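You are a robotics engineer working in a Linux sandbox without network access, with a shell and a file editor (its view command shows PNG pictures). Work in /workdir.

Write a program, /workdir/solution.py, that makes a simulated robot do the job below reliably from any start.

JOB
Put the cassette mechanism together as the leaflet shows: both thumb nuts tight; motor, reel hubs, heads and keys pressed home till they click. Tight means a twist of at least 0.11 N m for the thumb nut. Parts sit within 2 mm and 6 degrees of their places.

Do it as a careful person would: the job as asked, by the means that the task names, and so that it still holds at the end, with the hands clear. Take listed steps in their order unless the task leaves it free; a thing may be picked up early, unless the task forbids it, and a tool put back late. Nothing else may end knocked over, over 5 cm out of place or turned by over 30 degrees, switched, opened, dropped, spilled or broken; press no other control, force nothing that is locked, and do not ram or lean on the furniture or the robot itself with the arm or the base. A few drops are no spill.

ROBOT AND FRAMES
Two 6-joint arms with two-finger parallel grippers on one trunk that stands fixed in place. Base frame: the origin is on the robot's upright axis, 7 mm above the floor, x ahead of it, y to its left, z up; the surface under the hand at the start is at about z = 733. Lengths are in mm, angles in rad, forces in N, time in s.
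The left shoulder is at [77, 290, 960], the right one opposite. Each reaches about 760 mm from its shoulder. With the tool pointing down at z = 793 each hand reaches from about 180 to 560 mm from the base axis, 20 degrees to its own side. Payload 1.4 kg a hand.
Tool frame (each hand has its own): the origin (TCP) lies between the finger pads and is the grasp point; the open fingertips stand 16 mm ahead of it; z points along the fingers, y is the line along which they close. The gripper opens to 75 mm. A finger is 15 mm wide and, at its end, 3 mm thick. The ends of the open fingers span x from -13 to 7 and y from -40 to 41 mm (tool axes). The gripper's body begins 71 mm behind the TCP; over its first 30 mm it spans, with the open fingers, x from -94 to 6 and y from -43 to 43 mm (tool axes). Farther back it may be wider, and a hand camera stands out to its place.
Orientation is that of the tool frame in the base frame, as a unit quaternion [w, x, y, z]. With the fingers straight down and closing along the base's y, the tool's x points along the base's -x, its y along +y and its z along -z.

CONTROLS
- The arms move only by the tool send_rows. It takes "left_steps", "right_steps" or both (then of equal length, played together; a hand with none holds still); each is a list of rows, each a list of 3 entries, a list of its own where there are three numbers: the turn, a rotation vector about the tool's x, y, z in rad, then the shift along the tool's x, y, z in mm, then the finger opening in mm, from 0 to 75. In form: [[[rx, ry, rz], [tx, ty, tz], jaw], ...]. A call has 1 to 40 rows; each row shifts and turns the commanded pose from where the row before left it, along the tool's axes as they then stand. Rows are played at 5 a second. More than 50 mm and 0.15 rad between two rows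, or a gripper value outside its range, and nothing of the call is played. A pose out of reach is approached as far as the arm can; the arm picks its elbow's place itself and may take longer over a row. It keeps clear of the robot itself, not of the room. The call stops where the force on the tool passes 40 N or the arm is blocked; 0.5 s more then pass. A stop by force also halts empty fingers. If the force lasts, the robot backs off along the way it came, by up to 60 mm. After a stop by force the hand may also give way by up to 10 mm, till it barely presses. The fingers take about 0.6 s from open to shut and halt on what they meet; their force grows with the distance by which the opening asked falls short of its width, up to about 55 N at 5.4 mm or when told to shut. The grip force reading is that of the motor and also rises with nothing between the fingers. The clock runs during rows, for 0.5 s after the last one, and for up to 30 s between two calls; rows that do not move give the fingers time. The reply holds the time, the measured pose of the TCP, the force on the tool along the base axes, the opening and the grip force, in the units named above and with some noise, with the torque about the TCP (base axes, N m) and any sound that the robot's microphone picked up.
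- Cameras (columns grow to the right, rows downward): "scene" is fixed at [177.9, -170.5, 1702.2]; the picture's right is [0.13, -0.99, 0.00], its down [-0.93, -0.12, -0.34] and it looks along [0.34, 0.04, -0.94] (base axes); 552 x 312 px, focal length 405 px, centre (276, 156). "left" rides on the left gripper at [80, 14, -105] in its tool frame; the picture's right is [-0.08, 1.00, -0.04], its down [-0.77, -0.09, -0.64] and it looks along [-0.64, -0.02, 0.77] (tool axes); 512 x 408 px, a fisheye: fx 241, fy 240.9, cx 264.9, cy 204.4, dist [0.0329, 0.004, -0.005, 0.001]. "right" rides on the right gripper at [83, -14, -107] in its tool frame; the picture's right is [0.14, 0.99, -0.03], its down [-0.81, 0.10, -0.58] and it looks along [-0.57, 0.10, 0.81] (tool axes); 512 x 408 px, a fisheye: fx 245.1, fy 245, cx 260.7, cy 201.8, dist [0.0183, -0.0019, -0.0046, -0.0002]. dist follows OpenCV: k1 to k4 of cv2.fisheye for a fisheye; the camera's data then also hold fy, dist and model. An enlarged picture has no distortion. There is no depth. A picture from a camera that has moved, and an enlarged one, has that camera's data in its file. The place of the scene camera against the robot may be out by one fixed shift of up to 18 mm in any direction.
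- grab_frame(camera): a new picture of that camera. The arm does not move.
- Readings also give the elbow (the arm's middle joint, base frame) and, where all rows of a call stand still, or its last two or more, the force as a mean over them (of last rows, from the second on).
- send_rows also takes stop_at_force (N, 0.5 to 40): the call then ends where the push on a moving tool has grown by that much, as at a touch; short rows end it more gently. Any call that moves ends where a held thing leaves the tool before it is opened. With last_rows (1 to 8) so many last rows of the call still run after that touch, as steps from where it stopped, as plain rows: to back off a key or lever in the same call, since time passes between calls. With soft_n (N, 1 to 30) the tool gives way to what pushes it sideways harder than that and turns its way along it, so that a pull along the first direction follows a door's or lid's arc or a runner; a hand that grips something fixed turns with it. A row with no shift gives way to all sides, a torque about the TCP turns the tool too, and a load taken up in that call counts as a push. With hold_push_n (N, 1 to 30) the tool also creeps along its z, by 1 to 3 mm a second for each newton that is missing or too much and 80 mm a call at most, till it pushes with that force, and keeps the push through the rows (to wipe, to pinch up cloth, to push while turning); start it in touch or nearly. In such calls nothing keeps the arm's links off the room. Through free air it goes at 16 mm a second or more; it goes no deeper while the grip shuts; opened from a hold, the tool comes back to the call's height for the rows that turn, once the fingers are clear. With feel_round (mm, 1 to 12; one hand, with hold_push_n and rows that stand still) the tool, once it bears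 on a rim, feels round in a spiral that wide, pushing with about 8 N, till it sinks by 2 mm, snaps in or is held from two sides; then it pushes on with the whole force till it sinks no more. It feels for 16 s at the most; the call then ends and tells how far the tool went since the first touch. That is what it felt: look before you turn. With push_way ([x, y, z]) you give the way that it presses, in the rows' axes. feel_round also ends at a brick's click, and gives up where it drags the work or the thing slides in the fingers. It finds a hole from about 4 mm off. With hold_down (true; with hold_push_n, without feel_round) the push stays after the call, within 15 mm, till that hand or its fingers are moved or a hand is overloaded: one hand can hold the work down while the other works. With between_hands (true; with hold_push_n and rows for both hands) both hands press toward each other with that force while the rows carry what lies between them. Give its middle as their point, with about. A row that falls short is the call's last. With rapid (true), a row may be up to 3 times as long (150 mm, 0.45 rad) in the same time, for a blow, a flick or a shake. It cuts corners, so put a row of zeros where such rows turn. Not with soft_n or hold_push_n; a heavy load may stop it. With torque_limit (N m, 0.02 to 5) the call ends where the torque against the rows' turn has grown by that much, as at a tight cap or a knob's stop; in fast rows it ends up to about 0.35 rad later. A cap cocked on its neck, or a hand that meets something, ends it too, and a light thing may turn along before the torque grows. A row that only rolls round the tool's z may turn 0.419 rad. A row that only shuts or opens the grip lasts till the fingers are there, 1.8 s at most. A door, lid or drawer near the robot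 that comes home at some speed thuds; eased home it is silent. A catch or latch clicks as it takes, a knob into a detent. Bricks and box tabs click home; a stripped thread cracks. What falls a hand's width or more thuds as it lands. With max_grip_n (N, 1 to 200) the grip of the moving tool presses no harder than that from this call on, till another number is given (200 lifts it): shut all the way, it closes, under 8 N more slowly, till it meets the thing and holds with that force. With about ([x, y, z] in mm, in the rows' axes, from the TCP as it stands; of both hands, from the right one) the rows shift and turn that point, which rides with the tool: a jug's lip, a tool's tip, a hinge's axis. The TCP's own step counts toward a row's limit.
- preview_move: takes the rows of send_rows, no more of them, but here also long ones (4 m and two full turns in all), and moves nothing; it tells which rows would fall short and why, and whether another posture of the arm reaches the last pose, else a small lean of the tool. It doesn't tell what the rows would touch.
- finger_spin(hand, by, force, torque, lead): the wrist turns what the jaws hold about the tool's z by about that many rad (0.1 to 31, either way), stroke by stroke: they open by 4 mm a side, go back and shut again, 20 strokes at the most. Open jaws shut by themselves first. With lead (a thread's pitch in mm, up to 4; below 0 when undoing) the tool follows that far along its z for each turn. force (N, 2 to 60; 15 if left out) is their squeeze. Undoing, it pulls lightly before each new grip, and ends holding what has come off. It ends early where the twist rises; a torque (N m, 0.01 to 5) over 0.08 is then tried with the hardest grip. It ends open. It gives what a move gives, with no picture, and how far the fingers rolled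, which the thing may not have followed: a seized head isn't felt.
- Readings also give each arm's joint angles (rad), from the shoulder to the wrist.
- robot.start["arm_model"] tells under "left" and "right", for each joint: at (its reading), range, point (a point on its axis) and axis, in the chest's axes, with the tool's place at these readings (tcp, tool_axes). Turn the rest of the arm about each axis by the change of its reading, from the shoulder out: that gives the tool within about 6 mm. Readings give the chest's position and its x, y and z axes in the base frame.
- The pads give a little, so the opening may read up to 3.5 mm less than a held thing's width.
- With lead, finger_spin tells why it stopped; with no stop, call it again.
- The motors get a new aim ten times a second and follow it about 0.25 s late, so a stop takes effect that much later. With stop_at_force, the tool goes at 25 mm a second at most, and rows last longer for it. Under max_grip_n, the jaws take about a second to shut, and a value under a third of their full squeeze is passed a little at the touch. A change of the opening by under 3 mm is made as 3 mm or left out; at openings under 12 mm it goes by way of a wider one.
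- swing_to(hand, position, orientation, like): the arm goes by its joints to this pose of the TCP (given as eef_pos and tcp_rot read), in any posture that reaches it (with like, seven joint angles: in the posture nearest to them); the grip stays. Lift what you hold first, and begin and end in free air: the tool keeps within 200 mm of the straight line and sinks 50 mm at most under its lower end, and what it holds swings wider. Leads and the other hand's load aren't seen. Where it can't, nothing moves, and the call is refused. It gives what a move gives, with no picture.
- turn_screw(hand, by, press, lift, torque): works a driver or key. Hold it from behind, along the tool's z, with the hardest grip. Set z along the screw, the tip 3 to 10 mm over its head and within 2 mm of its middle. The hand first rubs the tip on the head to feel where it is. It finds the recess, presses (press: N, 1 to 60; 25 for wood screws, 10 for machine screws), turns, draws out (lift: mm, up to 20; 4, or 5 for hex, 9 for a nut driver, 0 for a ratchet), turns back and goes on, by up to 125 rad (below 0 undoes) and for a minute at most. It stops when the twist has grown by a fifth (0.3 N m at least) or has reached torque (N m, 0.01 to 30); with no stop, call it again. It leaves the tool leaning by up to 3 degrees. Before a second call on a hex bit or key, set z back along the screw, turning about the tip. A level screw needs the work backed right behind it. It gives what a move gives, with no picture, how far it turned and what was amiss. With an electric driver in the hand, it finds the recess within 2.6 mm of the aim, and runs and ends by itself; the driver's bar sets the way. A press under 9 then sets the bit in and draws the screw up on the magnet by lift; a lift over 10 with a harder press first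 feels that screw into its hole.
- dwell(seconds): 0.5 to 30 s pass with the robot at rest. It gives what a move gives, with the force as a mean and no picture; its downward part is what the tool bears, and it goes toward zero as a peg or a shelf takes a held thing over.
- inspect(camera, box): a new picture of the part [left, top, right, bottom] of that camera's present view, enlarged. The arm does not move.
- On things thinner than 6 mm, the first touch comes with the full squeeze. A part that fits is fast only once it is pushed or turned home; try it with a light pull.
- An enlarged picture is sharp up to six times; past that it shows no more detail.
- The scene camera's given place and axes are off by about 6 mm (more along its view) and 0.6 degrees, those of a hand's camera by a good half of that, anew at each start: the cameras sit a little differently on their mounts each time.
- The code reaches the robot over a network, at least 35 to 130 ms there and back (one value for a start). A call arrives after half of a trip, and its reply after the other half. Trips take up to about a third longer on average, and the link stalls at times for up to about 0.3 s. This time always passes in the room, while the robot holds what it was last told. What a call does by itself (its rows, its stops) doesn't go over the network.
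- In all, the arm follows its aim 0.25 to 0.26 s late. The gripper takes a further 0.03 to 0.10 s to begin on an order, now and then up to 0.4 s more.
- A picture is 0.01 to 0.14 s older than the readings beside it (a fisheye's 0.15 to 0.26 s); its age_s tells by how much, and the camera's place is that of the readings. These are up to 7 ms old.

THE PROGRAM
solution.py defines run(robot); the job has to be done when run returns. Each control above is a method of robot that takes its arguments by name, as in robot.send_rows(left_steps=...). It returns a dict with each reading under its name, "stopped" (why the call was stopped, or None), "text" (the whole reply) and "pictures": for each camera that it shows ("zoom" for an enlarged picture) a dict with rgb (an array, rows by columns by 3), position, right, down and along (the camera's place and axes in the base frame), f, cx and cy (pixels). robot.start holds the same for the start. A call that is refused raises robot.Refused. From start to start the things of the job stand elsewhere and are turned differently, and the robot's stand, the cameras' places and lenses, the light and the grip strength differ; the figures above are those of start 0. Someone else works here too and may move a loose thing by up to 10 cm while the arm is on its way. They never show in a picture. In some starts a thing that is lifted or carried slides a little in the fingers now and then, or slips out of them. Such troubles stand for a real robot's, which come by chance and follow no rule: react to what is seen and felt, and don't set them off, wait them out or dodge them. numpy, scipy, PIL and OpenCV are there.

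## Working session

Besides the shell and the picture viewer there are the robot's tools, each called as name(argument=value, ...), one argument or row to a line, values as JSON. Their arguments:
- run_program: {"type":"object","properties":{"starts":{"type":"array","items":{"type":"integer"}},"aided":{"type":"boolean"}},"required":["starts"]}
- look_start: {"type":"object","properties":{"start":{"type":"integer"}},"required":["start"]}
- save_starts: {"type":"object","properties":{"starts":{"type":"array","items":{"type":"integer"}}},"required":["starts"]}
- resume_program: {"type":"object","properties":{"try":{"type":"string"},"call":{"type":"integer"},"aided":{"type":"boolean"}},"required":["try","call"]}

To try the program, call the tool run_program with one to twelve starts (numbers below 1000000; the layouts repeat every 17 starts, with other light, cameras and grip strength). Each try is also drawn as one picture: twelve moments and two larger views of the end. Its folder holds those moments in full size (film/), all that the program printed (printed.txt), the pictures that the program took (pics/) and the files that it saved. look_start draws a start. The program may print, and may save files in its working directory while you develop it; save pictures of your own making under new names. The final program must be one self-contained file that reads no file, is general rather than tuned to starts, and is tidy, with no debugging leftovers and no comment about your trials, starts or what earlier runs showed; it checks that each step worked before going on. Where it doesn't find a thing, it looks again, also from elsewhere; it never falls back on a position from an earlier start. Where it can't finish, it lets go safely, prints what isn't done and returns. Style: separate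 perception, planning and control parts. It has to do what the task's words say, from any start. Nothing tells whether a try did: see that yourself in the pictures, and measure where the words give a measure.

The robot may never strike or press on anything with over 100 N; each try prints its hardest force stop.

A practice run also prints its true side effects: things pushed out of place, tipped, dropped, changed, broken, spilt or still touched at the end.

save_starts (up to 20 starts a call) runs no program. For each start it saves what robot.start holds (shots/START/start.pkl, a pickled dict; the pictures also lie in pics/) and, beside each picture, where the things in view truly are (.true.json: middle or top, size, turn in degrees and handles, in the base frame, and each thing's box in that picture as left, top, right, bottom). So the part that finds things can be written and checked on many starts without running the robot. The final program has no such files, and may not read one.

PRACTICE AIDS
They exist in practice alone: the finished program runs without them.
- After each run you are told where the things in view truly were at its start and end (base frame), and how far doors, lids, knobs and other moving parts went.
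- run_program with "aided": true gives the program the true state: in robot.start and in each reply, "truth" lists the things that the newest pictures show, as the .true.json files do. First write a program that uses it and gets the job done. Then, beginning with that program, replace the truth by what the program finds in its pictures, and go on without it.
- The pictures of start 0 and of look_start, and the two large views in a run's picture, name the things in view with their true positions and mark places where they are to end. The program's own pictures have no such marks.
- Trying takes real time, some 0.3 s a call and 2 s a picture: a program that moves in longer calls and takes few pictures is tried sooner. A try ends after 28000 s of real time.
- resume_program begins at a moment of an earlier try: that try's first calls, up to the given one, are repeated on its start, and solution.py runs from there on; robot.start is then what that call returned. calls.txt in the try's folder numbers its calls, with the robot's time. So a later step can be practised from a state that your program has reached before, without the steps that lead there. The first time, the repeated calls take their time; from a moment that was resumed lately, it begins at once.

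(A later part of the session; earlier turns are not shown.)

```bash
cd /workdir && cat src/s70*.py src/s80*.py
```

```text
# =====================================================================================
# CONTROL: one arm
# =====================================================================================


class Setback(Exception):
    """A step didn't go as planned; it may be tried again."""


def read_tool(reply, hand):
    w, x, y, z = reply[f"{hand}_tcp_rot"]
    return pose(Rotation.from_quat([x, y, z, w]).as_matrix(), reply[f"{hand}_eef_pos"])


class Arm:
    """Drives an arm by its joints. They stick, slip and give, so moves are trimmed by how the last ones
    ended, and pushes go through their springs."""

    LAG = DEG * np.array([0.13, 0.42, 0.25, 0.15, 0.27, 0.23])  # how far friction keeps a joint behind
    TRAIL = 3.5  # and the tool, as it goes up or down
    STIFFNESS = np.array([80, 80, 80, 10, 10, 10.0])  # N m a radian

    def __init__(self, robot, hand, calibration):
        self.robot, self.hand, self.calibration = robot, hand, calibration
        self.opening, self.play, self.clicked = 75.0, np.zeros(6), False
        self._read(robot.start)
        self.command = self.joints

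    def _read(self, reply):
        self.read_tool = read_tool(reply, self.hand)
        self.joints = backward(self.hand, self.read_tool)
        self.width = reply[f"{self.hand}_gripper_width"]
        self.force = np.array(reply[f"{self.hand}_contact_force"])
        self.torque = np.array(reply[f"{self.hand}_wrist_torque"])
        self.clicked |= any(sound in reply["text"] for sound in ("snap", "click"))

    @property
    def posture(self):
        return Posture(self.joints, self.play)

    @property
    def tool(self):
        return self.calibration.tool(self.hand, self.posture)

    @property
    def aim(self):
        """Where the command would have the tool."""
        return self.calibration.tool(self.hand, Posture(self.command, 0.0))

    def joints_for(self, tool):
        return self.calibration.motor_joints(self.hand, tool)

    def _rows(self, target):
        """Rows that take the command to these joints."""
        for count in itertools.count(1):
            frames = forward(self.hand, np.linspace(self.command, target, count + 1))
            steps = np.array([step_between(a, b) for a, b in zip(frames, frames[1:])])
            if np.linalg.norm(steps[:, :3], axis=1).max() < 0.145 and np.linalg.norm(steps[:, 3:], axis=1).max() < 45:
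                self.play = np.clip(self.play + (target - self.command) / (self.LAG + 0.1 * DEG), -1, 1)
                self.command = target
                return [[step[:3].tolist(), step[3:].tolist(), float(self.opening)] for step in steps]

    def follow(self, postures, **options):
        """Command these joints one after the other."""
        rows = [row for posture in postures for row in self._rows(posture)]
        for k in range(0, len(rows), 40):
            reply = self.robot.send_rows(**{f"{self.hand}_steps": rows[k:k + 40]}, **options)
            self._read(reply)
            if reply["stopped"] or "out of reach" in reply["text"]:
                self.command = self.joints
                raise Setback(f"the {self.hand} arm was stopped: {reply['stopped'] or 'out of reach'}")

    def go(self, postures):
        """Follow the postures and come to rest."""
        self.follow([*postures, postures[-1]])

    def twist(self, point):
        """The torque on the tool about the upright through a point (N m)."""
        return (self.torque + np.cross(self.tool[:3, 3] - point, self.force) / 1000)[2]

    def line(self, start, end, pace=3.0):
        """Commands that lead straight from one tool frame to another."""
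        step = step_between(start, end)
        shares = np.linspace(0, 1, 2 + int(np.linalg.norm(step[3:]) / pace))[1:]
        return self.joints_for(np.array([nudge(start, share * step) for share in shares]))

    def descend(self, tool, height):
        """Go up to a height over a frame and come straight down to it.
        On the way the first joint comes from one side, which takes up its play."""
        top = shift(0, 0, height + self.TRAIL) @ tool
        down = self.line(top, shift(0, 0, -self.TRAIL) @ tool)
        down[:3, 0] += DEG * np.array([0.55, 0.35, 0.15])
        self.go([*self.line(self.aim, top, 20), self.joints_for(top), *down])

    def trim(self, tool, share):
        """Take a share of how far the tool is off a frame to be an error of all commands."""
        off = self.joints_for(self.tool) - self.joints_for(tool)
        self.command = self.command + share * off

    def sink(self, depth):
        self.go(self.line(self.aim, shift(0, 0, -depth) @ self.aim))

    def rise(self, height):
        self.go(self.line(self.aim, shift(0, 0, height + self.TRAIL) @ self.tool, 6))

    def relax(self):
        """Stop pressing on whatever the tool touches."""
        self.go([(self.command + self.joints) / 2, self.joints])

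    def pushing(self, point, force):
        """The change of command that presses on a point with a force (N)."""
        to_read = self.read_tool @ inv(self.tool)
        torques = to_read[:3, :3] @ force / 1000 @ jacobian(self.hand, self.joints, apply(to_read, point))[3:]
        return torques * (1 / self.STIFFNESS + self.calibration.errors[self.hand][1]) + self.LAG * np.tanh(
            torques / (self.STIFFNESS * self.LAG))

    def set_fingers(self, opening, **options):
        self.opening = min(opening, 75.0)
        self.follow([self.command] * 2, **options)


# =====================================================================================
# CONTROL: moving about the bench and looking round
# =====================================================================================


def raised_posture(hand, place, yaw):
    side = SIDES[hand]
    return backward(hand, pose(rot(side * yaw * EZ) @ rot(-0.45 * EY) @ TOOL_DOWN, np.multiply(place, (1, side, 1))))


class Station:
    """The two arms with their cameras at the bench. One arm works at a time, while the other waits aside."""

    OVERVIEW = {hand: raised_posture(hand, (330, 330, 1040), -0.35) for hand in SIDES}
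    ASIDE = {hand: raised_posture(hand, (290, 450, 1040), 0.3) for hand in SIDES}

    def __init__(self, robot):
        start = robot.start
        self.calibration = Calibration({hand: inv(read_tool(start, hand)) @ camera_frame(start["pictures"][hand])
                                        for hand in SIDES})
        self.arms = {hand: Arm(robot, hand, self.calibration) for hand in SIDES}
        self.cameras = {hand: Camera(robot, arm) for hand, arm in self.arms.items()}
        self.at_work = set(SIDES)
        self.bench = self.lookouts = None

    def room(self, without=None):
        return Room(self.bench, self.calibration, without)

    def travel(self, hand, goal, held=None):
        """Go to a posture by a clear route."""
        for other in self.at_work - {hand}:
            self.step_aside(other)
        self.at_work.add(hand)
        self._go(hand, goal, held)

    def step_aside(self, hand):
        self._go(hand, self.ASIDE[hand])
        self.at_work.discard(hand)

    def _go(self, hand, goal, held=None):
        arm = self.arms[hand]
        load = apply(inv(arm.tool) @ held.frame, held.kind.plain.corners[::3]) if held else ()
        route = self.room(held).route(hand, arm.joints, goal, arm.opening, load)
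        if route is None:
            raise Setback(f"the {hand} arm has no clear way")
        arm.go(route + [goal])

    def set_bench(self, behind=None, leaflet=None):
        """Take the bench to be where the calibration has it; an unseen leaflet is taken to stand close behind."""
        self.bench = Bench(self.calibration.chassis, self.calibration.scale, leaflet)
        if leaflet is None:
            self.bench.leaflet = Fit(leaflet_frame(self.bench, behind), 0, 0, 0, None, 1.55)
        room = self.room()
        self.lookouts = {hand: Lookouts(hand, room) for hand in SIDES}

    def get_bearings(self):
        """Find the board, and learn the errors of both arms by looking at the chassis from many sides."""
        for hand, arm in self.arms.items():
            arm.go([self.OVERVIEW[hand]])
        self.calibration.chassis = find_board([camera.whole() for camera in self.cameras.values()])
        for hand, arm in self.arms.items():
            arm.go([self.ASIDE[hand]])
        self.at_work.clear()
        self.set_bench(behind=70)
        for hand in sorted(SIDES, key=lambda hand: np.linalg.norm(ARM_BASE[hand] - self.bench.frame[:3, 3])):
            self._calibrate(hand)

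    def _calibrate(self, hand):
        arm, calibration = self.arms[hand], self.calibration
        visited, sightings, fingers = [], 0, 0
        while sightings < 9 or fingers < 2:
            if len(visited) > 18:
                raise Setback(f"the {hand} camera can't make out the chassis and its own fingers")
            middle, lookouts = apply(calibration.chassis, CHASSIS_MIDDLE), self.lookouts[hand]
            costs = lookouts.costs(middle, (330, 260, 180)[sightings % 3], (0.75, 0.6)[sightings % 2])
            if visited:
                costs -= 2.5 * np.linalg.norm(lookouts.joints[:, None] - visited, axis=2).min(1)
            visited.append(lookouts.joints[costs.argmin()])
            arm.opening = 75 - 20 * (fingers == 1)
            self.travel(hand, visited[-1])
            if fingers < 2:
                fingers += self._sight_fingers(hand)
            view = self.cameras[hand].view(middle, 135 if sightings else 190)
            seen = find_chassis(view, self.bench.chassis.scaled(calibration.scale / self.bench.scale), calibration.chassis)
            if seen.support > 0.55 and seen.count > 120:
                calibration.add(hand, arm.posture, inv(view.frame) @ seen.frame)
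                sightings += 1
                if sightings in (1, 3, 9):
                    calibration.solve()
                    self.set_bench(behind=115)

    def _sight_fingers(self, hand):
        arm = self.arms[hand]
        view = self.cameras[hand].view(apply(arm.tool, (0, 0, 0)), 25 + 0.6 * arm.width)
        seen = find_fingers(view, arm.tool, arm.width)
        if seen.support > 0.6:
            doubt = np.linalg.inv(seen.information) + np.linalg.inv(stiffness(0.002, 0.15))
            self.calibration.finger_fits.append(
                (hand, inv(view.frame) @ seen.frame, np.linalg.cholesky(np.linalg.inv(doubt)).T))
        return seen.support > 0.6

    def views_of(self, point, radius, distance, normal=EZ):
        """Views of a point of a surface from one lookout after another, each from a new side."""
        eyes = []
        while True:
            options = []
            for hand in SIDES:
                lookouts = self.lookouts[hand]
                costs = lookouts.costs(point, distance, 0.65, normal) + 1.5 * (hand not in self.at_work)
                costs += 0.4 * np.abs(lookouts.joints - self.arms[hand].joints).max(1)
                for eye in eyes:
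                    costs += 6 * np.exp(8 * (unit(lookouts.cameras[:, :3, 3] - point) @ unit(eye - point) - 1))
                options.append((costs.min(), hand, costs.argmin()))
            _, hand, best = min(options)
            self.arms[hand].opening = 75
            self.travel(hand, self.lookouts[hand].joints[best])
            view = self.cameras[hand].view(point, radius)
            eyes.append(view.eye)
            yield view

    def read_leaflet(self):
        """Find the leaflet, and read from it in which order the keys go."""
        views, guess = [], leaflet_frame(self.bench, 170)
        for view in itertools.islice(self.views_of(apply(guess, (0, 150, 0)), 330, 480, guess[:3, 2]), 8):
            views = views[-1:] + [view]
            leaflet = find_leaflet(views, self.bench)
            if leaflet.support > 0.55 and leaflet.count > 200:
                break
        else:
            raise Setback("the leaflet wasn't found")
        self.set_bench(leaflet=leaflet)
        drawing = apply(leaflet.frame, leaflet.scale * Model(top_view_solids()).middle)
        orders = []
        for view in itertools.islice(self.views_of(drawing, 75, 280, leaflet.frame[:3, 2]), 8):
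            order = read_key_order(view, leaflet)
            if order and order in orders:
                return order
            orders.append(order)
        raise Setback("the order of the keys couldn't be read from the leaflet")

    def missing(self, names):
        """Which of the parts named aren't known for sure."""
        return Counter(names) - Counter(part.kind.name for part in self.bench.parts if part.sure)

    def search(self, names, looks, near=None):
        """Look over the bench, first near a point, till all the parts named are known or the looks are spent."""
        bench = self.bench
        grid = np.stack(np.meshgrid(np.arange(-540, 541, 24), np.arange(-264, 313, 24), [BOARD_TOP]), -1).reshape(-1, 3)
        cells = apply(bench.frame, bench.scale * (grid + np.r_[BOARD_MIDDLE, 0]))
        on_leaflet = apply(inv(bench.leaflet.frame), cells)
        cells = cells[bench.on_table(cells) & (cells[:, 0] > 150)
                      & ((np.abs(on_leaflet[:, 0]) > LEAFLET_SIZE[0] / 2) | (on_leaflet[:, 2] > 0))]
        chance = np.exp(-np.maximum(bench.beyond_board(cells) - 50, 0) / 25)
        if near is not None:
            chance *= 0.02 + np.exp(-(np.linalg.norm(cells - near, axis=1) / 110) ** 2)
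        covers, tried = {}, []
        for hand, lookouts in self.lookouts.items():
            distance, slope, off = lookouts.sight(cells)
            covers[hand] = ((distance < 350) & (off < 0.47)) * np.clip((slope - 0.5) / 0.25, 0, 1).astype(np.float32)
        for look in range(looks):
            if not self.missing(names):
                return
            gains = {hand: covers[hand] @ chance * (1 if hand in self.at_work else 0.6) for hand in SIDES}
            hand = max(gains, key=lambda hand: gains[hand].max())
            camera, lookouts, best = self.cameras[hand], self.lookouts[hand], gains[hand].argmax()
            self.arms[hand].opening = 75
            self.travel(hand, lookouts.joints[best])
            view = camera.view(apply(camera.frame, 100 * Lookouts.BEST_SIGHT), 62)
            spots = unexplained_spots(view, bench)
            likely = (bench.beyond_board(spots) < 70 + 8 * look) & bench.on_table(spots)
            if near is None and look < 10:
                likely &= ~bench.on_chassis(spots)
            for spot in spots[likely & view.shows_well(spots)][:20]:
                if self.missing(names) and sum(np.linalg.norm(spot - other) < 12 for other in tried) < 2 + look // 5:
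                    tried.append(spot)
                    self._identify(camera, view, spot)
            chance *= 1 - 0.92 * covers[hand][best] * view.shows_well(cells)
            covers[hand][np.linalg.norm(lookouts.cameras[:, :3, 3] - view.eye, axis=1) < 70] *= 0.6

    def _identify(self, camera, view, spot):
        """Look closely at a spot of a wide view, and note the part that lies there."""
        bench = self.bench
        there = [part for part in bench.parts if part.kind.plain.hides(
            apply(inv(part.frame), view.eye), apply(inv(part.frame), [2 * spot - view.eye]), 2)[0]]
        if any(part.sure for part in there):
            return
        bench.parts = [part for part in bench.parts if part not in there]
        for large in (True, False):
            found = recognise(view if large else camera.view(spot, 42), bench, spot,
                              [kind for kind in bench.kinds.values() if kind.large == large])
            if found and all(np.linalg.norm(found.middle - other.middle) > 10 for other in bench.parts if other.sure):
                there.append(found)
                if found.likeness > 0.7:
                    break
        bench.parts += sorted(there, key=lambda part: part.likeness)[-1:]

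    def look_again(self, part):
        """Look closely at where a part should lie, and note what lies there in its stead; that may be None."""
        bench, found = self.bench, []
        bench.parts.remove(part)
        kinds = [kind for kind in bench.kinds.values() if kind.large == part.kind.large]
        for view in itertools.islice(self.views_of(part.middle, part.kind.model.radius + 25, 200), 3):
            found += filter(None, [recognise(view, bench, part.middle, kinds)])
            if found and found[-1].likeness > 0.62:
                break
        best = max(found, key=lambda part: part.likeness, default=None)
        bench.parts += [best] if best else []
        return best
```

```bash
cd /workdir && cat src/s85*.py src/s90*.py
```

```text
# =====================================================================================
# CONTROL: handling a part
# =====================================================================================


class Handling:
    """One hand's work on one part: taking it, and setting it down, putting it in its seat or making it fast."""

    # Where to aim after taps that missed a seat: toward the camera and across, in parts of the seat's slack.
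    AIMS = 0.8 * np.array([(0, 0), (0, 0), (1, 0), (-1, 0), (0, 1), (0, -1), (0, 0), (2, 0), (-2, 0)])
    NUT_GRIP, FULL_GRIP = 16, 200  # N; the lighter grip slips on a tight nut and so spares its thread

    def __init__(self, station, part, carry):
        self.station, self.bench, self.part, self.carry = station, station.bench, part, carry
        self.arm, self.camera = station.arms[carry.hand], station.cameras[carry.hand]
        self.grasp, self.taken_at = carry.grasp, None
        self.chassis = self.bench.frame  # as this hand's camera last saw it

    # ---- looking

    def _close_view(self):
        part, radius = self.part, self.part.kind.model.radius + 9
        things = [(model, shift(0, 0, -2.5) @ frame) for model, frame in self.bench.things(part, sure=True)]
        return self.camera.view(part.middle, radius).among(things, part.middle, radius)

    def _see_lying(self):
        view = self._close_view()
        seen = refind_lying(view, self.part.kind, self.part.frame)
        if seen.support < 0.5:
            raise Setback(f"the {self.part.kind.name} isn't where it was")
        self.part.frame = seen.frame
        return view

    def _see_held(self):
        part, tool = self.part, self.arm.tool
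        if not -4 < self.arm.width - self.carry.width < 2.5:
            raise Setback(f"the {part.kind.name} isn't in the fingers as it should be")
        part.frame = tool @ inv(self.grasp)
        view = self._close_view()
        seen = refind_held(view, part.kind, part.frame, tool)
        if seen.support < 0.45:
            raise Setback(f"the {part.kind.name} can't be made out in the fingers")
        part.frame, self.grasp = seen.frame, inv(seen.frame) @ tool
        return view

    def _see_seat(self, close, place):
        """Where the part of a close view is, in the frame of its place on the chassis."""
        part = self.part
        views = [close, self.camera.view(apply(self.camera.frame, 100 * Lookouts.BEST_SIGHT) + 0.4 * (part.middle - close.eye), 100)]
        fitted = [(other.kind.plain, self.chassis @ inv(self.bench.frame) @ other.frame, 1.0)
                  for other in self.bench.parts if other.seat and other is not part]
        for view in views:
            view.screens = view.screens[:2] + fitted + [(part.kind.plain, part.frame, 1.0)]
        prior = stiffness(0.01, 3)
        rough = fit(views[1:], self.bench.chassis, self.chassis, prior, (14, 10, 7, 5, 3))
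        seen = fit(views, self.bench.chassis, rough.frame, prior, (5, 3, 2, 2), self.chassis)
        if seen.support < 0.45:
            raise Setback("the chassis can't be made out")
        self.chassis = seen.frame
        return inv(self.chassis @ place) @ part.frame

    def _reckon(self, place):
        """Where the held part is, in the frame of its place, going by the arm's readings."""
        return inv(self.chassis @ place) @ self.arm.tool @ inv(self.grasp)

    def _aside(self, off):
        """How far the part's holes or pegs are beside what they go with."""
        span = 55 if self.part.kind.large else 0 if self.part.kind.round else 4
        ends = np.array([span * EX, -span * EX])
        return np.linalg.norm((apply(off, ends) - ends)[:, :2], axis=1).max()

    # ---- taking and letting go

    def _come_down(self, tool, held=None):
        arm = self.arm
        self.station.travel(arm.hand, arm.joints_for(shift(0, 0, 18) @ tool), held)
        arm.descend(tool, 15)
        arm.trim(tool, 0.8)

    def _headroom(self):
        """How far over the grasp the fingers are clear of the part."""
        part = self.part
        lowest = placed((part.frame @ self.grasp)[None], Room.FINGERS)[2].min()
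        return apply(part.frame, part.kind.plain.corners)[:, 2].max() + 10 - lowest

    def _miss(self):
        """How far the tool is off the grasp, along its axes."""
        return step_between(self.part.frame @ self.grasp, self.arm.tool)[3:]

    def hover(self):
        """Go over the part and look at it; tell how far it is from where it was thought to be."""
        self.arm.opening = self.carry.opening
        tool = self.part.frame @ self.grasp
        self._come_down(shift(0, 0, self._headroom()) @ tool)
        self._see_lying()
        return np.linalg.norm((self.part.frame @ self.grasp - tool)[:3, 3])

    def straddle(self):
        """Bring the open fingers down round the part."""
        arm, part = self.arm, self.part
        for attempt in range(8):
            leeway = np.array([1, 1.8, 1]) * (1 + 0.15 * attempt)
            arm.descend(part.frame @ self.grasp, self._headroom())
            arm.trim(part.frame @ self.grasp, 0.5)
            if np.linalg.norm(self._miss() / leeway) < 1.5:
                self._see_lying()
                if np.linalg.norm(self._miss() / leeway) < 1:
                    return
        raise Setback(f"the fingers didn't get round the {part.kind.name}")

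    def grip(self):
        arm = self.arm
        arm.set_fingers(0, max_grip_n=self.FULL_GRIP)
        self.taken_at, arm.clicked = arm.tool, False
        self.grasp = inv(self.part.frame) @ arm.tool @ shift(-self._miss() * EY)

    def lift(self):
        self.arm.rise(self._headroom())
        self._see_held()

    def set_down(self, tool):
        """Lower the part to the surface under a frame of the tool, and let it go there."""
        arm, part = self.arm, self.part
        floor = self.station.room(part).under(part.kind, tool @ inv(self.grasp))
        self._come_down(shift(0, 0, floor + 6 - part.kind.foot(tool @ inv(self.grasp))) @ tool, part)
        arm.sink(part.kind.foot(arm.tool @ inv(self.grasp)) - floor + 4)
        self.let_go()
        down = max(part.kind.rests, key=lambda down: -part.frame[2, :3] @ down)
        frame = turn(swing(part.frame[:3, :3] @ down, -EZ), part.middle) @ part.frame
        part.frame = shift(0, 0, floor - part.kind.foot(frame)) @ frame

    def let_go(self):
        arm = self.arm
        arm.relax()
        self.part.frame = arm.tool @ inv(self.grasp)
        arm.set_fingers(max(self.carry.width, arm.width + 2) + TIGHT_GAP)
        arm.rise(30)

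    # ---- seating

    def _best_place(self, seat):
        """The part's frame on the chassis, turned the way that suits the hand."""
        places = shift(seat.place) @ self.part.kind.twins
        room = self.station.room(self.part)
        costs = np.min([room.pose_costs(self.arm.hand, shift(0, 0, proud) @ self.bench.frame @ places @ self.grasp,
                                        self.carry.width) + 2 * proud for proud in range(5)], 0)
        if not np.isfinite(costs.min()):
            raise Setback(f"the {self.part.kind.name} can't be fitted as it is held")
        return places[costs.argmin()]

    def insert(self, seat):
        """Put the held part in its seat, press it home if it clicks, and let it go."""
        place = self._best_place(seat)
        height = self._enter(seat, place)
        self.part.seat = seat
        if seat.hold == "click":
            self.press()
        else:
            self.arm.rise(-2 * self.arm.TRAIL - height - 2 * (seat.hold == "loose"))
        self.let_go()

    def _enter(self, seat, place):
        """Tap the part on its seat till it slips in; tell how far it then has to go."""
        arm, depth, taps = self.arm, seat.entry - seat.place[2], 0
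        self._come_down(self.chassis @ shift(0, 0, depth + 7) @ place @ self.grasp, self.part)
        self._see_seat(self._see_held(), place)
        sight = rot(heading(apply(inv(self.chassis), self.camera.frame[:3, 3]) - seat.place) * EZ)
        for attempt in range(30):
            aimed = shift(sight[:, :2] @ self.AIMS[taps] * seat.slack) @ place
            tool = self.chassis @ shift(0, 0, depth) @ aimed @ self.grasp
            arm.descend(tool, 10)
            arm.trim(tool, 0.5)
            if self._aside(self._reckon(aimed)) > seat.slack * (0.55 + 0.02 * attempt):
                continue
            arm.sink(6)
            if self._reckon(place)[2, 3] > depth - 4:
                self._wiggle(2 if self.part.kind.large else 5)
            if arm.clicked:
                return 0.0
            off = self._see_seat(self._see_held(), place)
            if self._aside(off) < 2.5 and off[2, 3] < depth - (3.5 if seat.hold != "click" else 1.5):
                return off[2, 3]
            taps += 1
            if taps == len(self.AIMS):
                break
        raise Setback(f"the {self.part.kind.name} didn't find its seat")

    def _wiggle(self, force):
        """Press down and to all sides in turn, so that the part slides down its lead-in."""
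        arm = self.arm
        point, rest = (arm.tool @ inv(self.grasp))[:3, 3], arm.joints
        round_about = [(0.2 * np.cos(angle), 0.2 * np.sin(angle), -1) for angle in np.arange(6) * np.pi / 3]
        arm.go([rest + arm.pushing(point, force * np.array(way)) for way in [-0.7 * EZ, -EZ, *round_about, -EZ, -0.4 * EZ]])

    def press(self):
        """Press the held part down, harder and harder, till it clicks."""
        arm, force = self.arm, 2
        point, rest = (arm.tool @ inv(self.grasp))[:3, 3], arm.joints
        while not arm.clicked and force < 34 and np.linalg.norm(arm.force) < 33:
            force += 4
            arm.follow([rest + arm.pushing(point, share * force * -EZ) for share in (0.9, 1)])
        self.part.fast = arm.clicked
        arm.follow([rest + arm.pushing(point, force / 2 * -EZ), arm.joints])

    def tighten(self, stroke):
        """Turn the straddled nut stroke by stroke, till the fingers slip on it."""
        arm, part = self.arm, self.part
        axis, start = part.frame[:3, 3], part.frame @ self.grasp
        arc = np.array([turn(-angle * EZ, axis) @ start for angle in np.linspace(0, stroke, 2 + int(stroke / 0.14))])
        twists = []
        for count in range(int(7 * 2 * np.pi / stroke)):
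            arm.set_fingers(0, max_grip_n=self.NUT_GRIP)
            postures = arm.joints_for(shift(0, 0, -arm.TRAIL - 2) @ arc)
            arm.follow([*postures, *[postures[-1]] * 3])
            twists.append(arm.twist(axis))
            arm.relax()
            arm.set_fingers(self.carry.opening)
            part.fast = len(twists) > 1 and min(twists[-2:]) > min(*twists, 0.2) + 0.14
            if part.fast:
                break
            arc = shift(0, 0, -0.3 * (count < 7)) @ arc
            arm.go(arm.joints_for(arc[::-1]))
            arm.trim(arc[0], 0.3)
            for _ in range(4):
                if np.linalg.norm(step_between(arc[0], arm.tool)[3:] / (3, 3, 2)) < 1:
                    break
                arm.descend(arc[0], 5)
                arm.trim(arc[0], 0.5)
        arm.rise(30)

    def check(self):
        """Look whether the part, now let go, is in its seat; tell how far it stands proud."""
        part, seat = self.part, self.part.seat
        place = min(shift(seat.place) @ part.kind.twins, key=lambda twin: np.abs(self.chassis @ twin - part.frame)[:3, :3].max())
        view = self._see_lying()
        off = self._see_seat(view, place)
        self.bench.slide(self.chassis, 0.3)
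        if self._aside(off) > 3 or angle_between(off[:3, 2], EZ) > 10 * DEG:
            part.seat = None
            raise Setback(f"the {part.kind.name} isn't in its seat")
        part.frame = self.bench.frame @ place
        sight = apply(inv(self.chassis @ place), view.eye)
        return off[2, 3] - sight[2] * (off[:2, 3] @ sight[:2]) / (sight[:2] @ sight[:2] + 0.1 * sight[2] ** 2)


# =====================================================================================
# THE JOB
# =====================================================================================


class Assembly:
    def __init__(self, station):
        self.station = station

    def locate(self, name):
        """A loose part of this kind that is known for sure."""
        station, near = self.station, None
        for _ in range(8):
            loose = [part for part in station.bench.parts if part.kind.name == name and not part.seat]
            if not loose:
                station.search([name] * (1 + sum(part.kind.name == name for part in station.bench.parts)), 8, near)
                continue
            part = max(loose, key=lambda part: part.likeness)
            if part.likeness > 0.7:
                return part
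            near = part.middle
            part = station.look_again(part)
            if part and part.kind.name == name and part.sure:
                return part
        raise Setback(f"no {name} was found")

    def fit(self, seat):
        """Get a part into this seat and make it fast, trying again after setbacks."""
        failed = []
        for _ in range(16):
            self.handling = None
            try:
                part = next((part for part in self.station.bench.parts if part.seat is seat), None)
                if part:
                    self._fasten(part)
                else:
                    part = self.locate(seat.kind)
                    self._carry(part, seat, failed)
                if part.seat and self.handling.check() < 1.6 and (part.fast or seat.hold == "loose"):
                    return
            except Setback as setback:
                print(f"{seat.kind}: {setback}")
                if self.handling:
                    failed.append(self.handling.carry)
                    self._recover(self.handling)
        raise Setback(f"the {seat.kind} couldn't be fitted")

    def _plan(self, part, seat, failed=()):
        station = self.station
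        proud = 2 * ("head" in seat.kind and not part.seat)
        planner = CarryPlanner(station.room(part), part.kind, station.bench.frame @ shift(seat.place + proud * EZ))
        carry = planner.plan(part.frame, failed)
        if carry is None:
            part.likeness = 0.5
            raise Setback(f"the {seat.kind} can't be reached")
        return carry

    def _carry(self, part, seat, failed):
        """Take a loose part to its seat, or to a stop on its way."""
        carry = self._plan(part, seat, failed)
        handling = self.handling = Handling(self.station, part, carry)
        if handling.hover() > 5:
            return
        handling.straddle()
        handling.grip()
        handling.lift()
        if carry.release is None:
            handling.insert(seat)
        else:
            handling.set_down(carry.release)
            part.likeness = 0.5

    def _fasten(self, part):
        """Take hold of a part in its seat, and turn it tight or press it home."""
        station, seat = self.station, part.seat
        if seat.hold == "thread":
            carry, stroke = plan_turning(station.room(part), part.kind, part.frame)
        else:
            carry = self._plan(part, seat)
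        handling = self.handling = Handling(station, part, carry)
        handling.hover()
        handling.straddle()
        if seat.hold == "thread":
            handling.tighten(stroke)
        else:
            handling.grip()
            if seat.hold == "click":
                handling.press()
            else:
                handling._wiggle(6)
            handling.let_go()

    def _recover(self, handling):
        """Get the hand free after a setback: what it still holds is put back where it was taken."""
        arm, part = handling.arm, handling.part
        if arm.opening:
            arm.rise(30)
        elif arm.width > 1.5 and not part.seat:
            arm.rise(25)
            part.frame = arm.tool @ inv(handling.grasp)
            handling.set_down(handling.taken_at)
        else:
            handling.let_go()
        if not part.seat:
            part.likeness = 0.5
```

```bash
cd /workdir && cat src/s60*.py
```

```text
# =====================================================================================
# PLANNING: free room, routes and places to look from
# =====================================================================================

PLATFORM = loft(oblong(240, 860, (50, 0)), 790, 870, "black")  # the plate that carries the arms


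def finger_points():
    """Points on the shut fingers in the tool's frame; the last column tells how each moves as they open."""
    points = []
    for z in np.r_[np.arange(16, -12, -3.5), np.arange(-12, -40, -4.5)]:
        back, inner, outer = (np.interp(-z, -FINGER[:, 0], FINGER[:, k]) for k in (1, 2, 3))
        across = np.linspace(back, FINGER_FRONT + 0.5, 5)
        section = [(x, outer) for x in across] + [(x, inner) for x in (across if z > 15 else across[::4])]
        points += [(x, y, z) for x, y in section]
    points += [(x, y, np.interp(x, (-95, -55), (-52, -38))) for x in np.linspace(-95, -62, 5) for y in (0, 12, 24)]  # their roots
    return np.array([(x, side * y, z, 1, side / 2) for x, y, z in points for side in (1, -1)], np.float32)


def body_points(camera):
    """Points on the gripper's body, the wrist, and the camera with its rod, in the same form."""
    points = [(x, y, z) for x in np.linspace(-94, 6, 6) for y in np.linspace(-43, 43, 5) for z in (-71, -101)
              if x in (-94, 6) or abs(y) == 43]
    points += [(x, y, z) for x, y in circle(38, 6, (-44, 0)) for z in (-135, -170, -205)]
    points += list(apply(camera, list(itertools.product((-12, 12), (-12, 12), (-27, -2)))))
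    points += [apply(camera, (0, 0, -15)) + (x, 0, 5) for x in (-25, -45, -65)]
    return np.c_[points, np.ones(len(points)), np.zeros(len(points))].astype(np.float32)


def placed(frames, points, openings=0.0):
    """Such points for an array of frames, as x, y and z arrays."""
    columns = np.concatenate([frames[:, :3], frames[:, :3, 1:2] * np.reshape(openings, (-1, 1, 1))], 2)
    return np.swapaxes(columns.astype(np.float32), 0, 1) @ points.T


class Room:
    """Maps of how high things stand, each thing widened by a tight, an easy or a wide margin."""

    CORNER, SIZE = np.array([40, -760]), (960, 1520)
    FINGERS = finger_points()

    def __init__(self, bench, calibration, without=None):
        self.bench, self.calibration = bench, calibration
        self.bodies = {hand: body_points(calibration.mount(hand)) for hand in SIDES}
        solids = [moved(solid, frame * (model.scale, model.scale, model.scale, 1))
                  for model, frame in bench.things(without) for solid in model.solids]
        self.heights = np.full(self.SIZE, bench.table_top, np.float32)
        self._paint(self.heights, solids + self._leaflet_steps())
        self.tight, self.easy = (cv2.dilate(self.heights, cv2.getStructuringElement(cv2.MORPH_ELLIPSE, (n, n)))
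                                 for n in (3, 7))
        self.wide = self.heights.copy()
        self._paint(self.wide, [PLATFORM])
        self.wide = cv2.dilate(self.wide, np.ones((21, 21), np.uint8))
        self.transit = np.maximum(self.wide, np.float32(bench.board_top + 24))

    def _leaflet_steps(self):
        """The leaning leaflet as a stair that stands a little before it, with its prop behind."""
        frame, (width, height) = self.bench.leaflet.frame, LEAFLET_SIZE * self.bench.leaflet.scale + 16
        strips = [moved(loft(oblong(width, 6, (0, y)), -4, 3, "white"), frame) for y in np.arange(3, height, 6)]
        return strips + [strips[-1]._replace(low=strips[-1].low + 80 * unit(frame[:3, 1] * (1, 1, 0)))]

    def _paint(self, heights, solids):
        for corners in sorted((np.vstack([s.low, s.high]) for s in solids), key=lambda c: c[:, 2].max()):
            hull = cv2.convexHull(np.round((corners[:, 1::-1] - self.CORNER[::-1]) * 16).astype(np.int32))
            cv2.fillConvexPoly(heights, hull, float(corners[:, 2].max()), shift=4)

    def level(self, heights, x, y):
        rows = np.clip(x - np.float32(self.CORNER[0] - 0.5), 0, self.SIZE[0] - 1).astype(np.int32)
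        columns = np.clip(y - np.float32(self.CORNER[1] - 0.5), 0, self.SIZE[1] - 1).astype(np.int32)
        return heights.ravel()[rows * self.SIZE[1] + columns]

    def clearance(self, heights, tools, points, openings=0.0):
        """For each tool frame, the least height of the points over a map."""
        openings, least = np.broadcast_to(openings, len(tools)), [np.zeros(0)]
        for k in range(0, len(tools), 1500):
            x, y, z = placed(tools[k:k + 1500], points, openings[k:k + 1500])
            least.append((z - self.level(heights, x, y)).min(1))
        return np.concatenate(least)

    def roomy(self, tools, openings):
        """Whether the fingers, so wide open, have room to spare there."""
        return self.clearance(self.easy, tools, self.FINGERS, openings) > TIP_CLEARANCE

    def pose_costs(self, hand, tools, widths):
        """How awkward it is to come straight down to each tool frame; inf where it can't be done."""
        shape = tools.shape[:-2]
        tools, widths = tools.reshape(-1, 4, 4), np.broadcast_to(widths, shape).ravel()
        costs = np.zeros(len(tools))
        left = np.flatnonzero((tools[:, 2, 2] < -0.5) & (tools[:, 1, 3] * SIDES[hand] > -230))
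        left = left[self.clearance(self.tight, tools[left], self.FINGERS[:20], widths[left] + TIGHT_GAP) > TIP_CLEARANCE]
        for rise in (0, 35):
            room = joint_room(self.calibration.motor_joints(hand, shift(0, 0, rise) @ tools[left]))
            costs[left] += 0.06 / np.maximum(room, 0.02)
            left = left[room > 0.03]
        body = self.clearance(self.wide, tools[left], self.bodies[hand])
        costs[left] += 5 / np.maximum(body, 3)
        left = left[body > 4]
        left = left[self.clearance(self.tight, tools[left], self.FINGERS, widths[left] + TIGHT_GAP) > TIP_CLEARANCE]
        result = np.full(len(tools), np.inf)
        result[left] = costs[left] + 3 * (1 + tools[left, 2, 2]) + 1.5 * ~self.roomy(tools[left], widths[left] + EASY_GAP)
        return result.reshape(shape)

    def passable(self, hand, corners, points, opening):
        """Whether the arm keeps clear on straight joint moves through these postures."""
        joints = np.vstack([np.linspace(a, b, 2 + int(np.abs(b - a).max() / 0.02)) for a, b in zip(corners, corners[1:])])
        tools = self.calibration.tool(hand, Posture(joints, 0.0))
        clear = self.clearance(self.transit, tools, points, opening)
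        gone = np.r_[0, np.cumsum(np.linalg.norm(np.diff(tools[:, :2, 3], axis=0), axis=1))]
        needed = np.minimum(np.minimum(clear[0] + 0.7 * gone, clear[-1] + 0.7 * (gone[-1] - gone)) - 3, 14)
        return (clear > needed).all()

    def route(self, hand, start, goal, opening, load=()):
        """Postures to go through from start to goal; load: the corners of what is held, in the tool's frame."""
        points = np.vstack([self.FINGERS[::3], self.bodies[hand]] + [np.r_[corner, 1, 0] for corner in load])
        ends = forward(hand, np.array([start, goal]))
        inward = unit((ARM_BASE[hand] - ends[:, :3, 3]) * (1, 1, 0))
        for rise, retreat in ((0, 0), (20, 0), (40, 0), (70, 0), (40, 50), (70, 90), (120, 0), (120, 90), (190, 0), (190, 130)):
            raised = ends.copy()
            raised[:, 2, 3] = np.maximum(ends[:, 2, 3], ends[:, 2, 3].min() + rise)
            raised[:, :3, 3] += inward * np.clip(ends[:, :1, 3] - 400, 0, retreat)
            vias = list(np.clip(backward(hand, raised), JOINT_LOW + 0.02, JOINT_HIGH - 0.02))
            halfway = (vias[0] + vias[1]) / 2
            for middle in ([], [halfway + (0, -0.1, 0.08, 0, 0, 0)], [halfway + (0, -0.3, 0.3, 0, 0, 0)]):
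                corners = [start, vias[0], *middle, vias[1], goal]
                if joint_room(np.array(corners[1:-1])).min() > 0 and self.passable(hand, corners, points, opening):
                    return corners[1:]
        return None

    def free_spots(self, count):
        """Points spread over the bare board, within easy reach of an arm."""
        bare = (np.abs(self.heights - self.bench.board_top) < 0.5).astype(np.uint8)
        space = cv2.distanceTransform(bare, cv2.DIST_L2, 3)[::8, ::8]
        spots = np.argwhere(space > 26) * 8 + self.CORNER
        reach = np.array([np.linalg.norm(spots - base[:2], axis=1) for base in ARM_BASE.values()])
        worth = np.minimum(space[space > 26], 80) - 0.1 * reach.max(0) - np.maximum(reach.min(0) - 480, 0)
        worth -= np.maximum(260 - spots[:, 0], 0)
        chosen, apart = [], np.full(len(spots), 90.0)
        for _ in range(min(count, len(spots))):
            chosen.append(spots[np.argmax(worth + 1.5 * apart)])
            apart = np.minimum(apart, np.linalg.norm(spots - chosen[-1], axis=1))
        return [np.r_[spot, self.bench.board_top] for spot in chosen]

    def under(self, kind, frame):
        """The height of what lies under a part."""
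        return float(self.level(self.heights, *apply(frame, kind.plain.corners).T[:2]).max())

    def lies_free(self, kind, frame):
        """Whether a part would touch nothing but the board there."""
        low, high = kind.plain.corners.min(0), kind.plain.corners.max(0)
        grid = np.stack(np.meshgrid(*[np.linspace(a, b, 2 + int((b - a) / 14)) for a, b in zip(low, high)]), -1)
        x, y, _ = apply(frame, grid.reshape(-1, 3)).T
        return np.abs(self.level(self.wide, x, y) - self.bench.board_top).max() < 0.5


class Lookouts:
    """A stock of safe postures above the bench, from which to choose where a hand's camera looks from."""

    BEST_SIGHT = unit([0, -0.35, 1])  # in the camera's frame, clear of the fingers

    def __init__(self, hand, room):
        draw = np.random.default_rng(1).uniform
        count = 12000
        joints = draw((-1.5, -0.6, 0.7, 0, -0.7, -1.7), (1.5, 1.3, 2.6, 0, 0.7, 1.7), (count, 6))
        joints[:, 3] = np.pi - draw(-0.3, 1.1, count) - joints[:, 1] - joints[:, 2]
        tools = room.calibration.tool(hand, Posture(joints, 0.0))
        height, aside = tools[:, 2, 3] - room.bench.board_top, tools[:, 1, 3] * SIDES[hand]
        good = np.flatnonzero((joint_room(joints) > 0.1) & (height < 260) & (aside > -120) & (aside < 470)
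                              & (tools[:, 0, 3] > 220))
        points = np.vstack([room.FINGERS[::3], room.bodies[hand]])
        good = good[room.clearance(cv2.dilate(room.transit, np.ones((51, 51), np.uint8)), tools[good], points, 75) > 45]
        self.joints, self.cameras = joints[good], tools[good] @ room.calibration.mount(hand)

    def sight(self, points, normal=EZ):
        """For each lookout and point of a surface: its distance, the sine of the view's slope, its angle off the best line."""
        rays = np.reshape(points, (1, -1, 3)) - self.cameras[:, None, :3, 3]
        distance = np.linalg.norm(rays, axis=2)
        along = (rays * (self.cameras[:, None, :3, :3] @ self.BEST_SIGHT)).sum(2) / distance
        return distance, -rays @ normal / distance, np.arccos(np.clip(along, -1, 1))

    def costs(self, point, distance, steepness, normal=EZ):
        """How poorly each lookout shows a point from about that far, and at least that steeply."""
        away, slope, off = (column[:, 0] for column in self.sight(point, normal))
        return (np.log(away / distance) / 0.25) ** 2 + (off / 0.3) ** 4 + (np.maximum(steepness - slope, 0) / 0.12) ** 2


# =====================================================================================
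# PLANNING: how to take a part, and where to
# =====================================================================================

EASY_GAP, TIGHT_GAP = 10.0, 4.5  # how much wider than a part the fingers open
TIP_CLEARANCE = 0.8
REGRASP_COST = 6.0

# grasp: the tool in the part's frame; release: the tool's frame where it lets go, or None for the seat.
Carry = namedtuple("Carry", "hand grasp width opening release cost")


def finite(costs):
    """The flat indices and the values of the finite costs."""
    where = np.flatnonzero(np.isfinite(costs)).astype(np.int32)
    return where, costs.ravel()[where].astype(np.float32)


class Grasps:
    """The ways to hold a kind of part, by grip and side, by angle round the closing line, and by place on the pads."""

    STEP = 7.5 * DEG

    def __init__(self, kind):
        frames, costs, widths = [], [], []
        fineness = 2 if kind.model.radius < 14 and not kind.round else 1
        on_pad = np.array([(x, 0, z) for x in np.linspace(-4.5, 3, 3 * fineness + 1) for z in np.linspace(11, 17, 4 * fineness + 1)])
        for grip, side in itertools.product(kind.grips, (1, -1)):
            if kind.round and grip.axis == 1 and side < 0:
                continue
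            closing = side * np.eye(3)[grip.axis]
            along = np.array([rot(angle * closing) @ (EX if grip.axis == 2 else -EZ)
                              for angle in np.arange(0, 2 * np.pi - 1e-6, self.STEP)])
            rotations = np.stack([np.cross(closing, along), np.broadcast_to(closing, along.shape), along], -1)
            tools = np.array([[pose(r, grip.middle - r @ place) for place in on_pad] for r in rotations])
            frames.append(tools)
            costs.append(self._costs(grip, tools))
            widths.append(np.full(tools.shape[:2], grip.size[grip.axis]))
        self.frames, self.costs, self.widths = np.array(frames), np.array(costs), np.array(widths)

    @staticmethod
    def _costs(grip, tools):
        """Grasps cost the more, the less of the grip's faces the pads cover."""
        spread = np.array(list(itertools.product(np.linspace(-0.45, 0.45, 10), repeat=2)))
        face = grip.middle + np.insert(spread, grip.axis, 0, 1) * grip.size
        x, _, z = np.moveaxis((face - tools[..., None, :3, 3]) @ tools[..., :3, :3], -1, 0)
        covered = np.clip(np.minimum(np.minimum(15.5 - z, FINGER_FRONT - x), x + 8.5) / 2, 0, 1).mean(-1)
        extent = np.linalg.norm(np.delete(grip.size, grip.axis)) * covered ** (0.7 if grip.size.min() > 2 else 1)
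        costs = np.where(extent > 0.7, 10 / np.maximum(extent, 0.7), np.inf)
        if grip.flanged:
            lowest = placed(tools.reshape(-1, 4, 4), Room.FINGERS)[2].min(1).reshape(costs.shape)
            costs[lowest < grip.middle[2] - grip.size[2] / 2 + TIP_CLEARANCE] = np.inf
        return costs


class CarryPlanner:
    """Finds the next carry on a part's cheapest way to its seat, by way of stops on the board where needed."""

    def __init__(self, room, kind, seat_frame):
        self.room, self.kind, self.grasps = room, kind, Grasps(kind)
        self.to_seat = self._holding(seat_frame)[0]

    def _holding(self, frame):
        """Cost, by hand and grasp, of holding the part there; and as which of its twins."""
        usable = np.isfinite(self.grasps.costs)
        costs = np.full((len(SIDES),) + usable.shape, np.inf, np.float32)
        twins = np.zeros(costs.shape, np.uint8)
        tools = (frame @ self.kind.twins)[:, None] @ self.grasps.frames[usable]
        for h, hand in enumerate(SIDES):
            each = self.room.pose_costs(hand, tools, self.grasps.widths[usable])
            costs[h, usable], twins[h, usable] = each.min(0), each.argmin(0)
        return costs, twins

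    def _setting(self, holding):
        """Cost, by hand and grasp, of letting the part go there, if need be askew; and by how many steps askew."""
        most = int(self.kind.lean * DEG / Grasps.STEP + 0.01)
        options = [np.roll(holding, -lean, 2) + np.float32(0.35 * abs(lean) ** 1.4) for lean in range(-most, most + 1)]
        return np.min(options, 0), np.argmin(options, 0) - most

    def _by_stops(self):
        """For each hand and grasp, the cost of getting to the seat by way of stops, and the first of these."""
        kind, stops = self.kind, []
        for spot, down in itertools.product(self.room.free_spots(9), kind.stands):
            for yaw in np.arange(0, 360, 360 if kind.round and abs(down[2]) == 1 else 45 if kind.round else 20):
                frame = kind.resting(down, yaw * DEG, spot)
                if self.room.lies_free(kind, frame):
                    holding = self._holding(frame)[0]
                    stops.append((frame, finite(holding + self.grasps.costs), finite(self._setting(holding)[0])))
        totals, firsts = np.full(self.to_seat.size, np.inf), np.zeros((self.to_seat.size, 4, 4))
        for _ in range(3):
            onward = np.minimum(self.to_seat.ravel(), totals)
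            for frame, (taken, taking), (left, leaving) in stops:
                costs = leaving + REGRASP_COST + (taking + onward[taken]).min(initial=np.inf)
                better = costs < totals[left]
                totals[left[better]], firsts[left[better]] = costs[better], frame
        return totals.reshape(self.to_seat.shape), firsts.reshape(self.to_seat.shape + (4, 4))

    def plan(self, frame, avoid=()):
        """The best carry from where the part lies, or None; avoid: carries that failed."""
        taking, twins = self._holding(frame)
        grasps = self.kind.twins[twins] @ self.grasps.frames
        taking = taking + self.grasps.costs
        for carry in avoid:
            h = list(SIDES).index(carry.hand)
            taking[h] += 2 * (np.abs((grasps[h] - carry.grasp)[..., :3, :3]).max((-1, -2)) < 0.3)
        totals = direct = taking + self.to_seat
        if direct.min() > taking.min() + 1.5 * REGRASP_COST:
            by_stops, stops = self._by_stops()
            totals = np.minimum(direct, taking + by_stops)
        best = np.unravel_index(totals.argmin(), totals.shape)
        if not np.isfinite(totals[best]):
            return None
        width = self.grasps.widths[best[1:]]
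        gap = next((gap for gap in (EASY_GAP, 8, 6) if self.room.roomy((frame @ grasps[best])[None], width + gap)[0]), TIGHT_GAP)
        release = None if direct[best] <= totals[best] else self._release(stops[best], *best)
        return Carry(list(SIDES)[best[0]], grasps[best], width, width + gap, release, totals[best])

    def _release(self, stop, hand, grip, angle, place):
        """The tool's frame where a part held like this is let go for a stop."""
        holding, twins = self._holding(stop)
        angle = (angle + self._setting(holding)[1][hand, grip, angle, place]) % holding.shape[2]
        return stop @ self.kind.twins[twins[hand, grip, angle, place]] @ self.grasps.frames[grip, angle, place]


def plan_setting_aside(room, hand, kind, frame, grasp, width):
    """The tool's frame where it sets a held part down on the bare board, the same way up as in frame; or None."""
    middle = apply(frame, kind.model.middle)
    foot = np.r_[middle[:2], kind.foot(frame)]
    frames = [shift(spot - foot) @ turn(degrees * DEG * EZ, middle) @ frame
              for spot in room.free_spots(9) for degrees in range(0, 360, 15)]
    tools = np.reshape([frame @ grasp for frame in frames if room.lies_free(kind, frame)], (-1, 4, 4))
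    reach = np.linalg.norm(tools[:, :2, 3] - ARM_BASE[hand][:2], axis=1)
    costs = np.min([room.pose_costs(hand, shift(0, 0, rise) @ tools, width) + rise for rise in (0, 3, 6, 10)], 0)
    costs += 0.03 * np.maximum(reach - 400, 0)
    return tools[costs.argmin()] if np.isfinite(costs.min(initial=np.inf)) else None


class FetchPlanner:
    """Finds a grasp of any bearing that gets a part out of an awkward place, by improving on random ones."""

    # The tool's yaw, its leans sideways and forward; and the x and z in its frame of the part's middle.
    LOW, HIGH = np.array([[-np.pi, -0.6, -1.0, -14, 5], [np.pi, 0.6, 1.0, 12, 26]])

    def __init__(self, room, part):
        self.room, self.part = room, part  # the room has the part in it
        model = part.kind.plain
        low, high = model.corners.min(0), model.corners.max(0)
        inside = np.random.default_rng(1).uniform(low, high, (16000, 3))
        inside = inside[model.contains(inside)]
        buried = np.all([model.contains(inside + 0.3 * way) for way in (EX, EY, EZ, -EX, -EY, -EZ)], 0)
        self.skin = np.vstack([inside[~buried][:700], model.points[::1 + len(model.points) // 300]])

    def _pinch(self, grasps):
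        """For each grasp: how poorly the pads would hold, and the y at which each meets the part."""
        x, y, z = placed(np.linalg.inv(grasps), np.c_[self.skin, np.tile((1, 0), (len(self.skin), 1))].astype(np.float32))
        depth = np.minimum(np.minimum(FINGER[0, 0] - z, FINGER_FRONT - x), 0.77 * (x - FINGER[0, 1]) + 0.64 * (FINGER[0, 0] - z))
        costs, faces, contacts = 5 * np.maximum(2.5 - depth.max(1), 0), [], []
        for out in (y, -y):
            shrunk, face, widened = (np.where(depth > margin, out, -30).max(1) for margin in (1.3, 0, -1.3))
            weights = np.exp(np.clip(out - face[:, None], -10, 0) / 0.3) * (depth > 0) + 1e-12
            costs += 4 * np.minimum((widened - shrunk) / 2.6, 1)
            faces.append(face)
            contacts.append([(weights * each).sum(1) / weights.sum(1) for each in (x, z)])
        askew = np.linalg.norm(np.subtract(*contacts), axis=0) / np.maximum(faces[0] + faces[1], 1)
        return costs + 8 * np.minimum(askew, 1) + 4 / np.maximum(depth.max(1), 1), faces[0], -faces[1]

    def _rate(self, hand, choices):
        """For each choice: the cost of its pinch, how far it lacks room, the tool's frame and the width held."""
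        room, tools = self.room, np.tile(np.eye(4), (len(choices), 1, 1))
        tools[:, :3, :3] = Rotation.from_euler("ZXY", choices[:, :3]).as_matrix() @ TOOL_DOWN
        tools[:, :3, 3] = self.part.middle - tools[:, :3, 0] * choices[:, 3:4] - tools[:, :3, 2] * choices[:, 4:]
        pinch, one, other = self._pinch(inv(self.part.frame) @ tools)
        widths = np.maximum(one - other, 0)
        tools[:, :3, 3] += tools[:, :3, 1] * (one + other)[:, None] / 2
        joints = np.min([joint_room(room.calibration.motor_joints(hand, shift(0, 0, rise) @ tools)) for rise in (0, 35)], 0)
        lacks = [1.2 - room.clearance(room.tight, tools, room.FINGERS, widths + 8),
                 (4 - room.clearance(room.wide, tools, room.bodies[hand])) / 2, (0.06 - joints) * 20]
        return pinch + np.abs(choices[:, 1]), np.log1p(np.maximum(lacks, 0)).sum(0), tools, widths

    def plan(self, seed):
        """The best carry, with its release left open; or None."""
        draw, options = np.random.default_rng(seed), []
        for hand in SIDES:
            choices = draw.uniform(self.LOW, self.HIGH, (12000, 5))
            for spread in np.geomspace(0.08, 0.004, 12):
                pinch, lack, tools, widths = (np.concatenate(column) for column in zip(
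                    *[self._rate(hand, choices[k:k + 1000]) for k in range(0, len(choices), 1000)]))
                order = np.argsort(pinch + 6 * lack)[:80]
                choices = np.tile(choices[order], (20, 1))
                choices[80:] += spread * (self.HIGH - self.LOW) * draw.normal(size=choices[80:].shape)
            best = order[0]
            if pinch[best] < 9 and lack[best] < 0.7 and tools[best, 1, 3] * SIDES[hand] > -230:
                options.append(Carry(hand, inv(self.part.frame) @ tools[best], widths[best], widths[best] + 8, None,
                                     pinch[best] + 6 * lack[best]))
        return min(options, key=lambda carry: carry.cost, default=None)


def plan_turning(room, kind, frame):
    """The hand and grasp that turn a nut on its post the farthest at a stroke: the carry that
    starts a stroke, and the stroke's angle; None if it can't be turned."""
    grasps, count, options = Grasps(kind), len(kind.twins), []
    usable = grasps.costs[0] < 3.5
    frames, width = grasps.frames[0][usable], grasps.widths[0, 0, 0]
    for hand in SIDES:
        costs = room.pose_costs(hand, (frame @ kind.twins)[:, None] @ frames, width + EASY_GAP - TIGHT_GAP)
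        worst = costs
        for steps in range(1, count // 2):
            worst = np.maximum(worst, np.roll(costs, steps, 0))
            totals = worst + grasps.costs[0][usable] + 2 * count / steps
            twin, grasp = np.unravel_index(totals.argmin(), totals.shape)
            carry = Carry(hand, kind.twins[twin] @ frames[grasp], width, width + EASY_GAP, None, totals.min())
            options.append((carry, 2 * np.pi * steps / count))
    best = min(options, key=lambda option: option[0].cost)
    return best if np.isfinite(best[0].cost) else None
```

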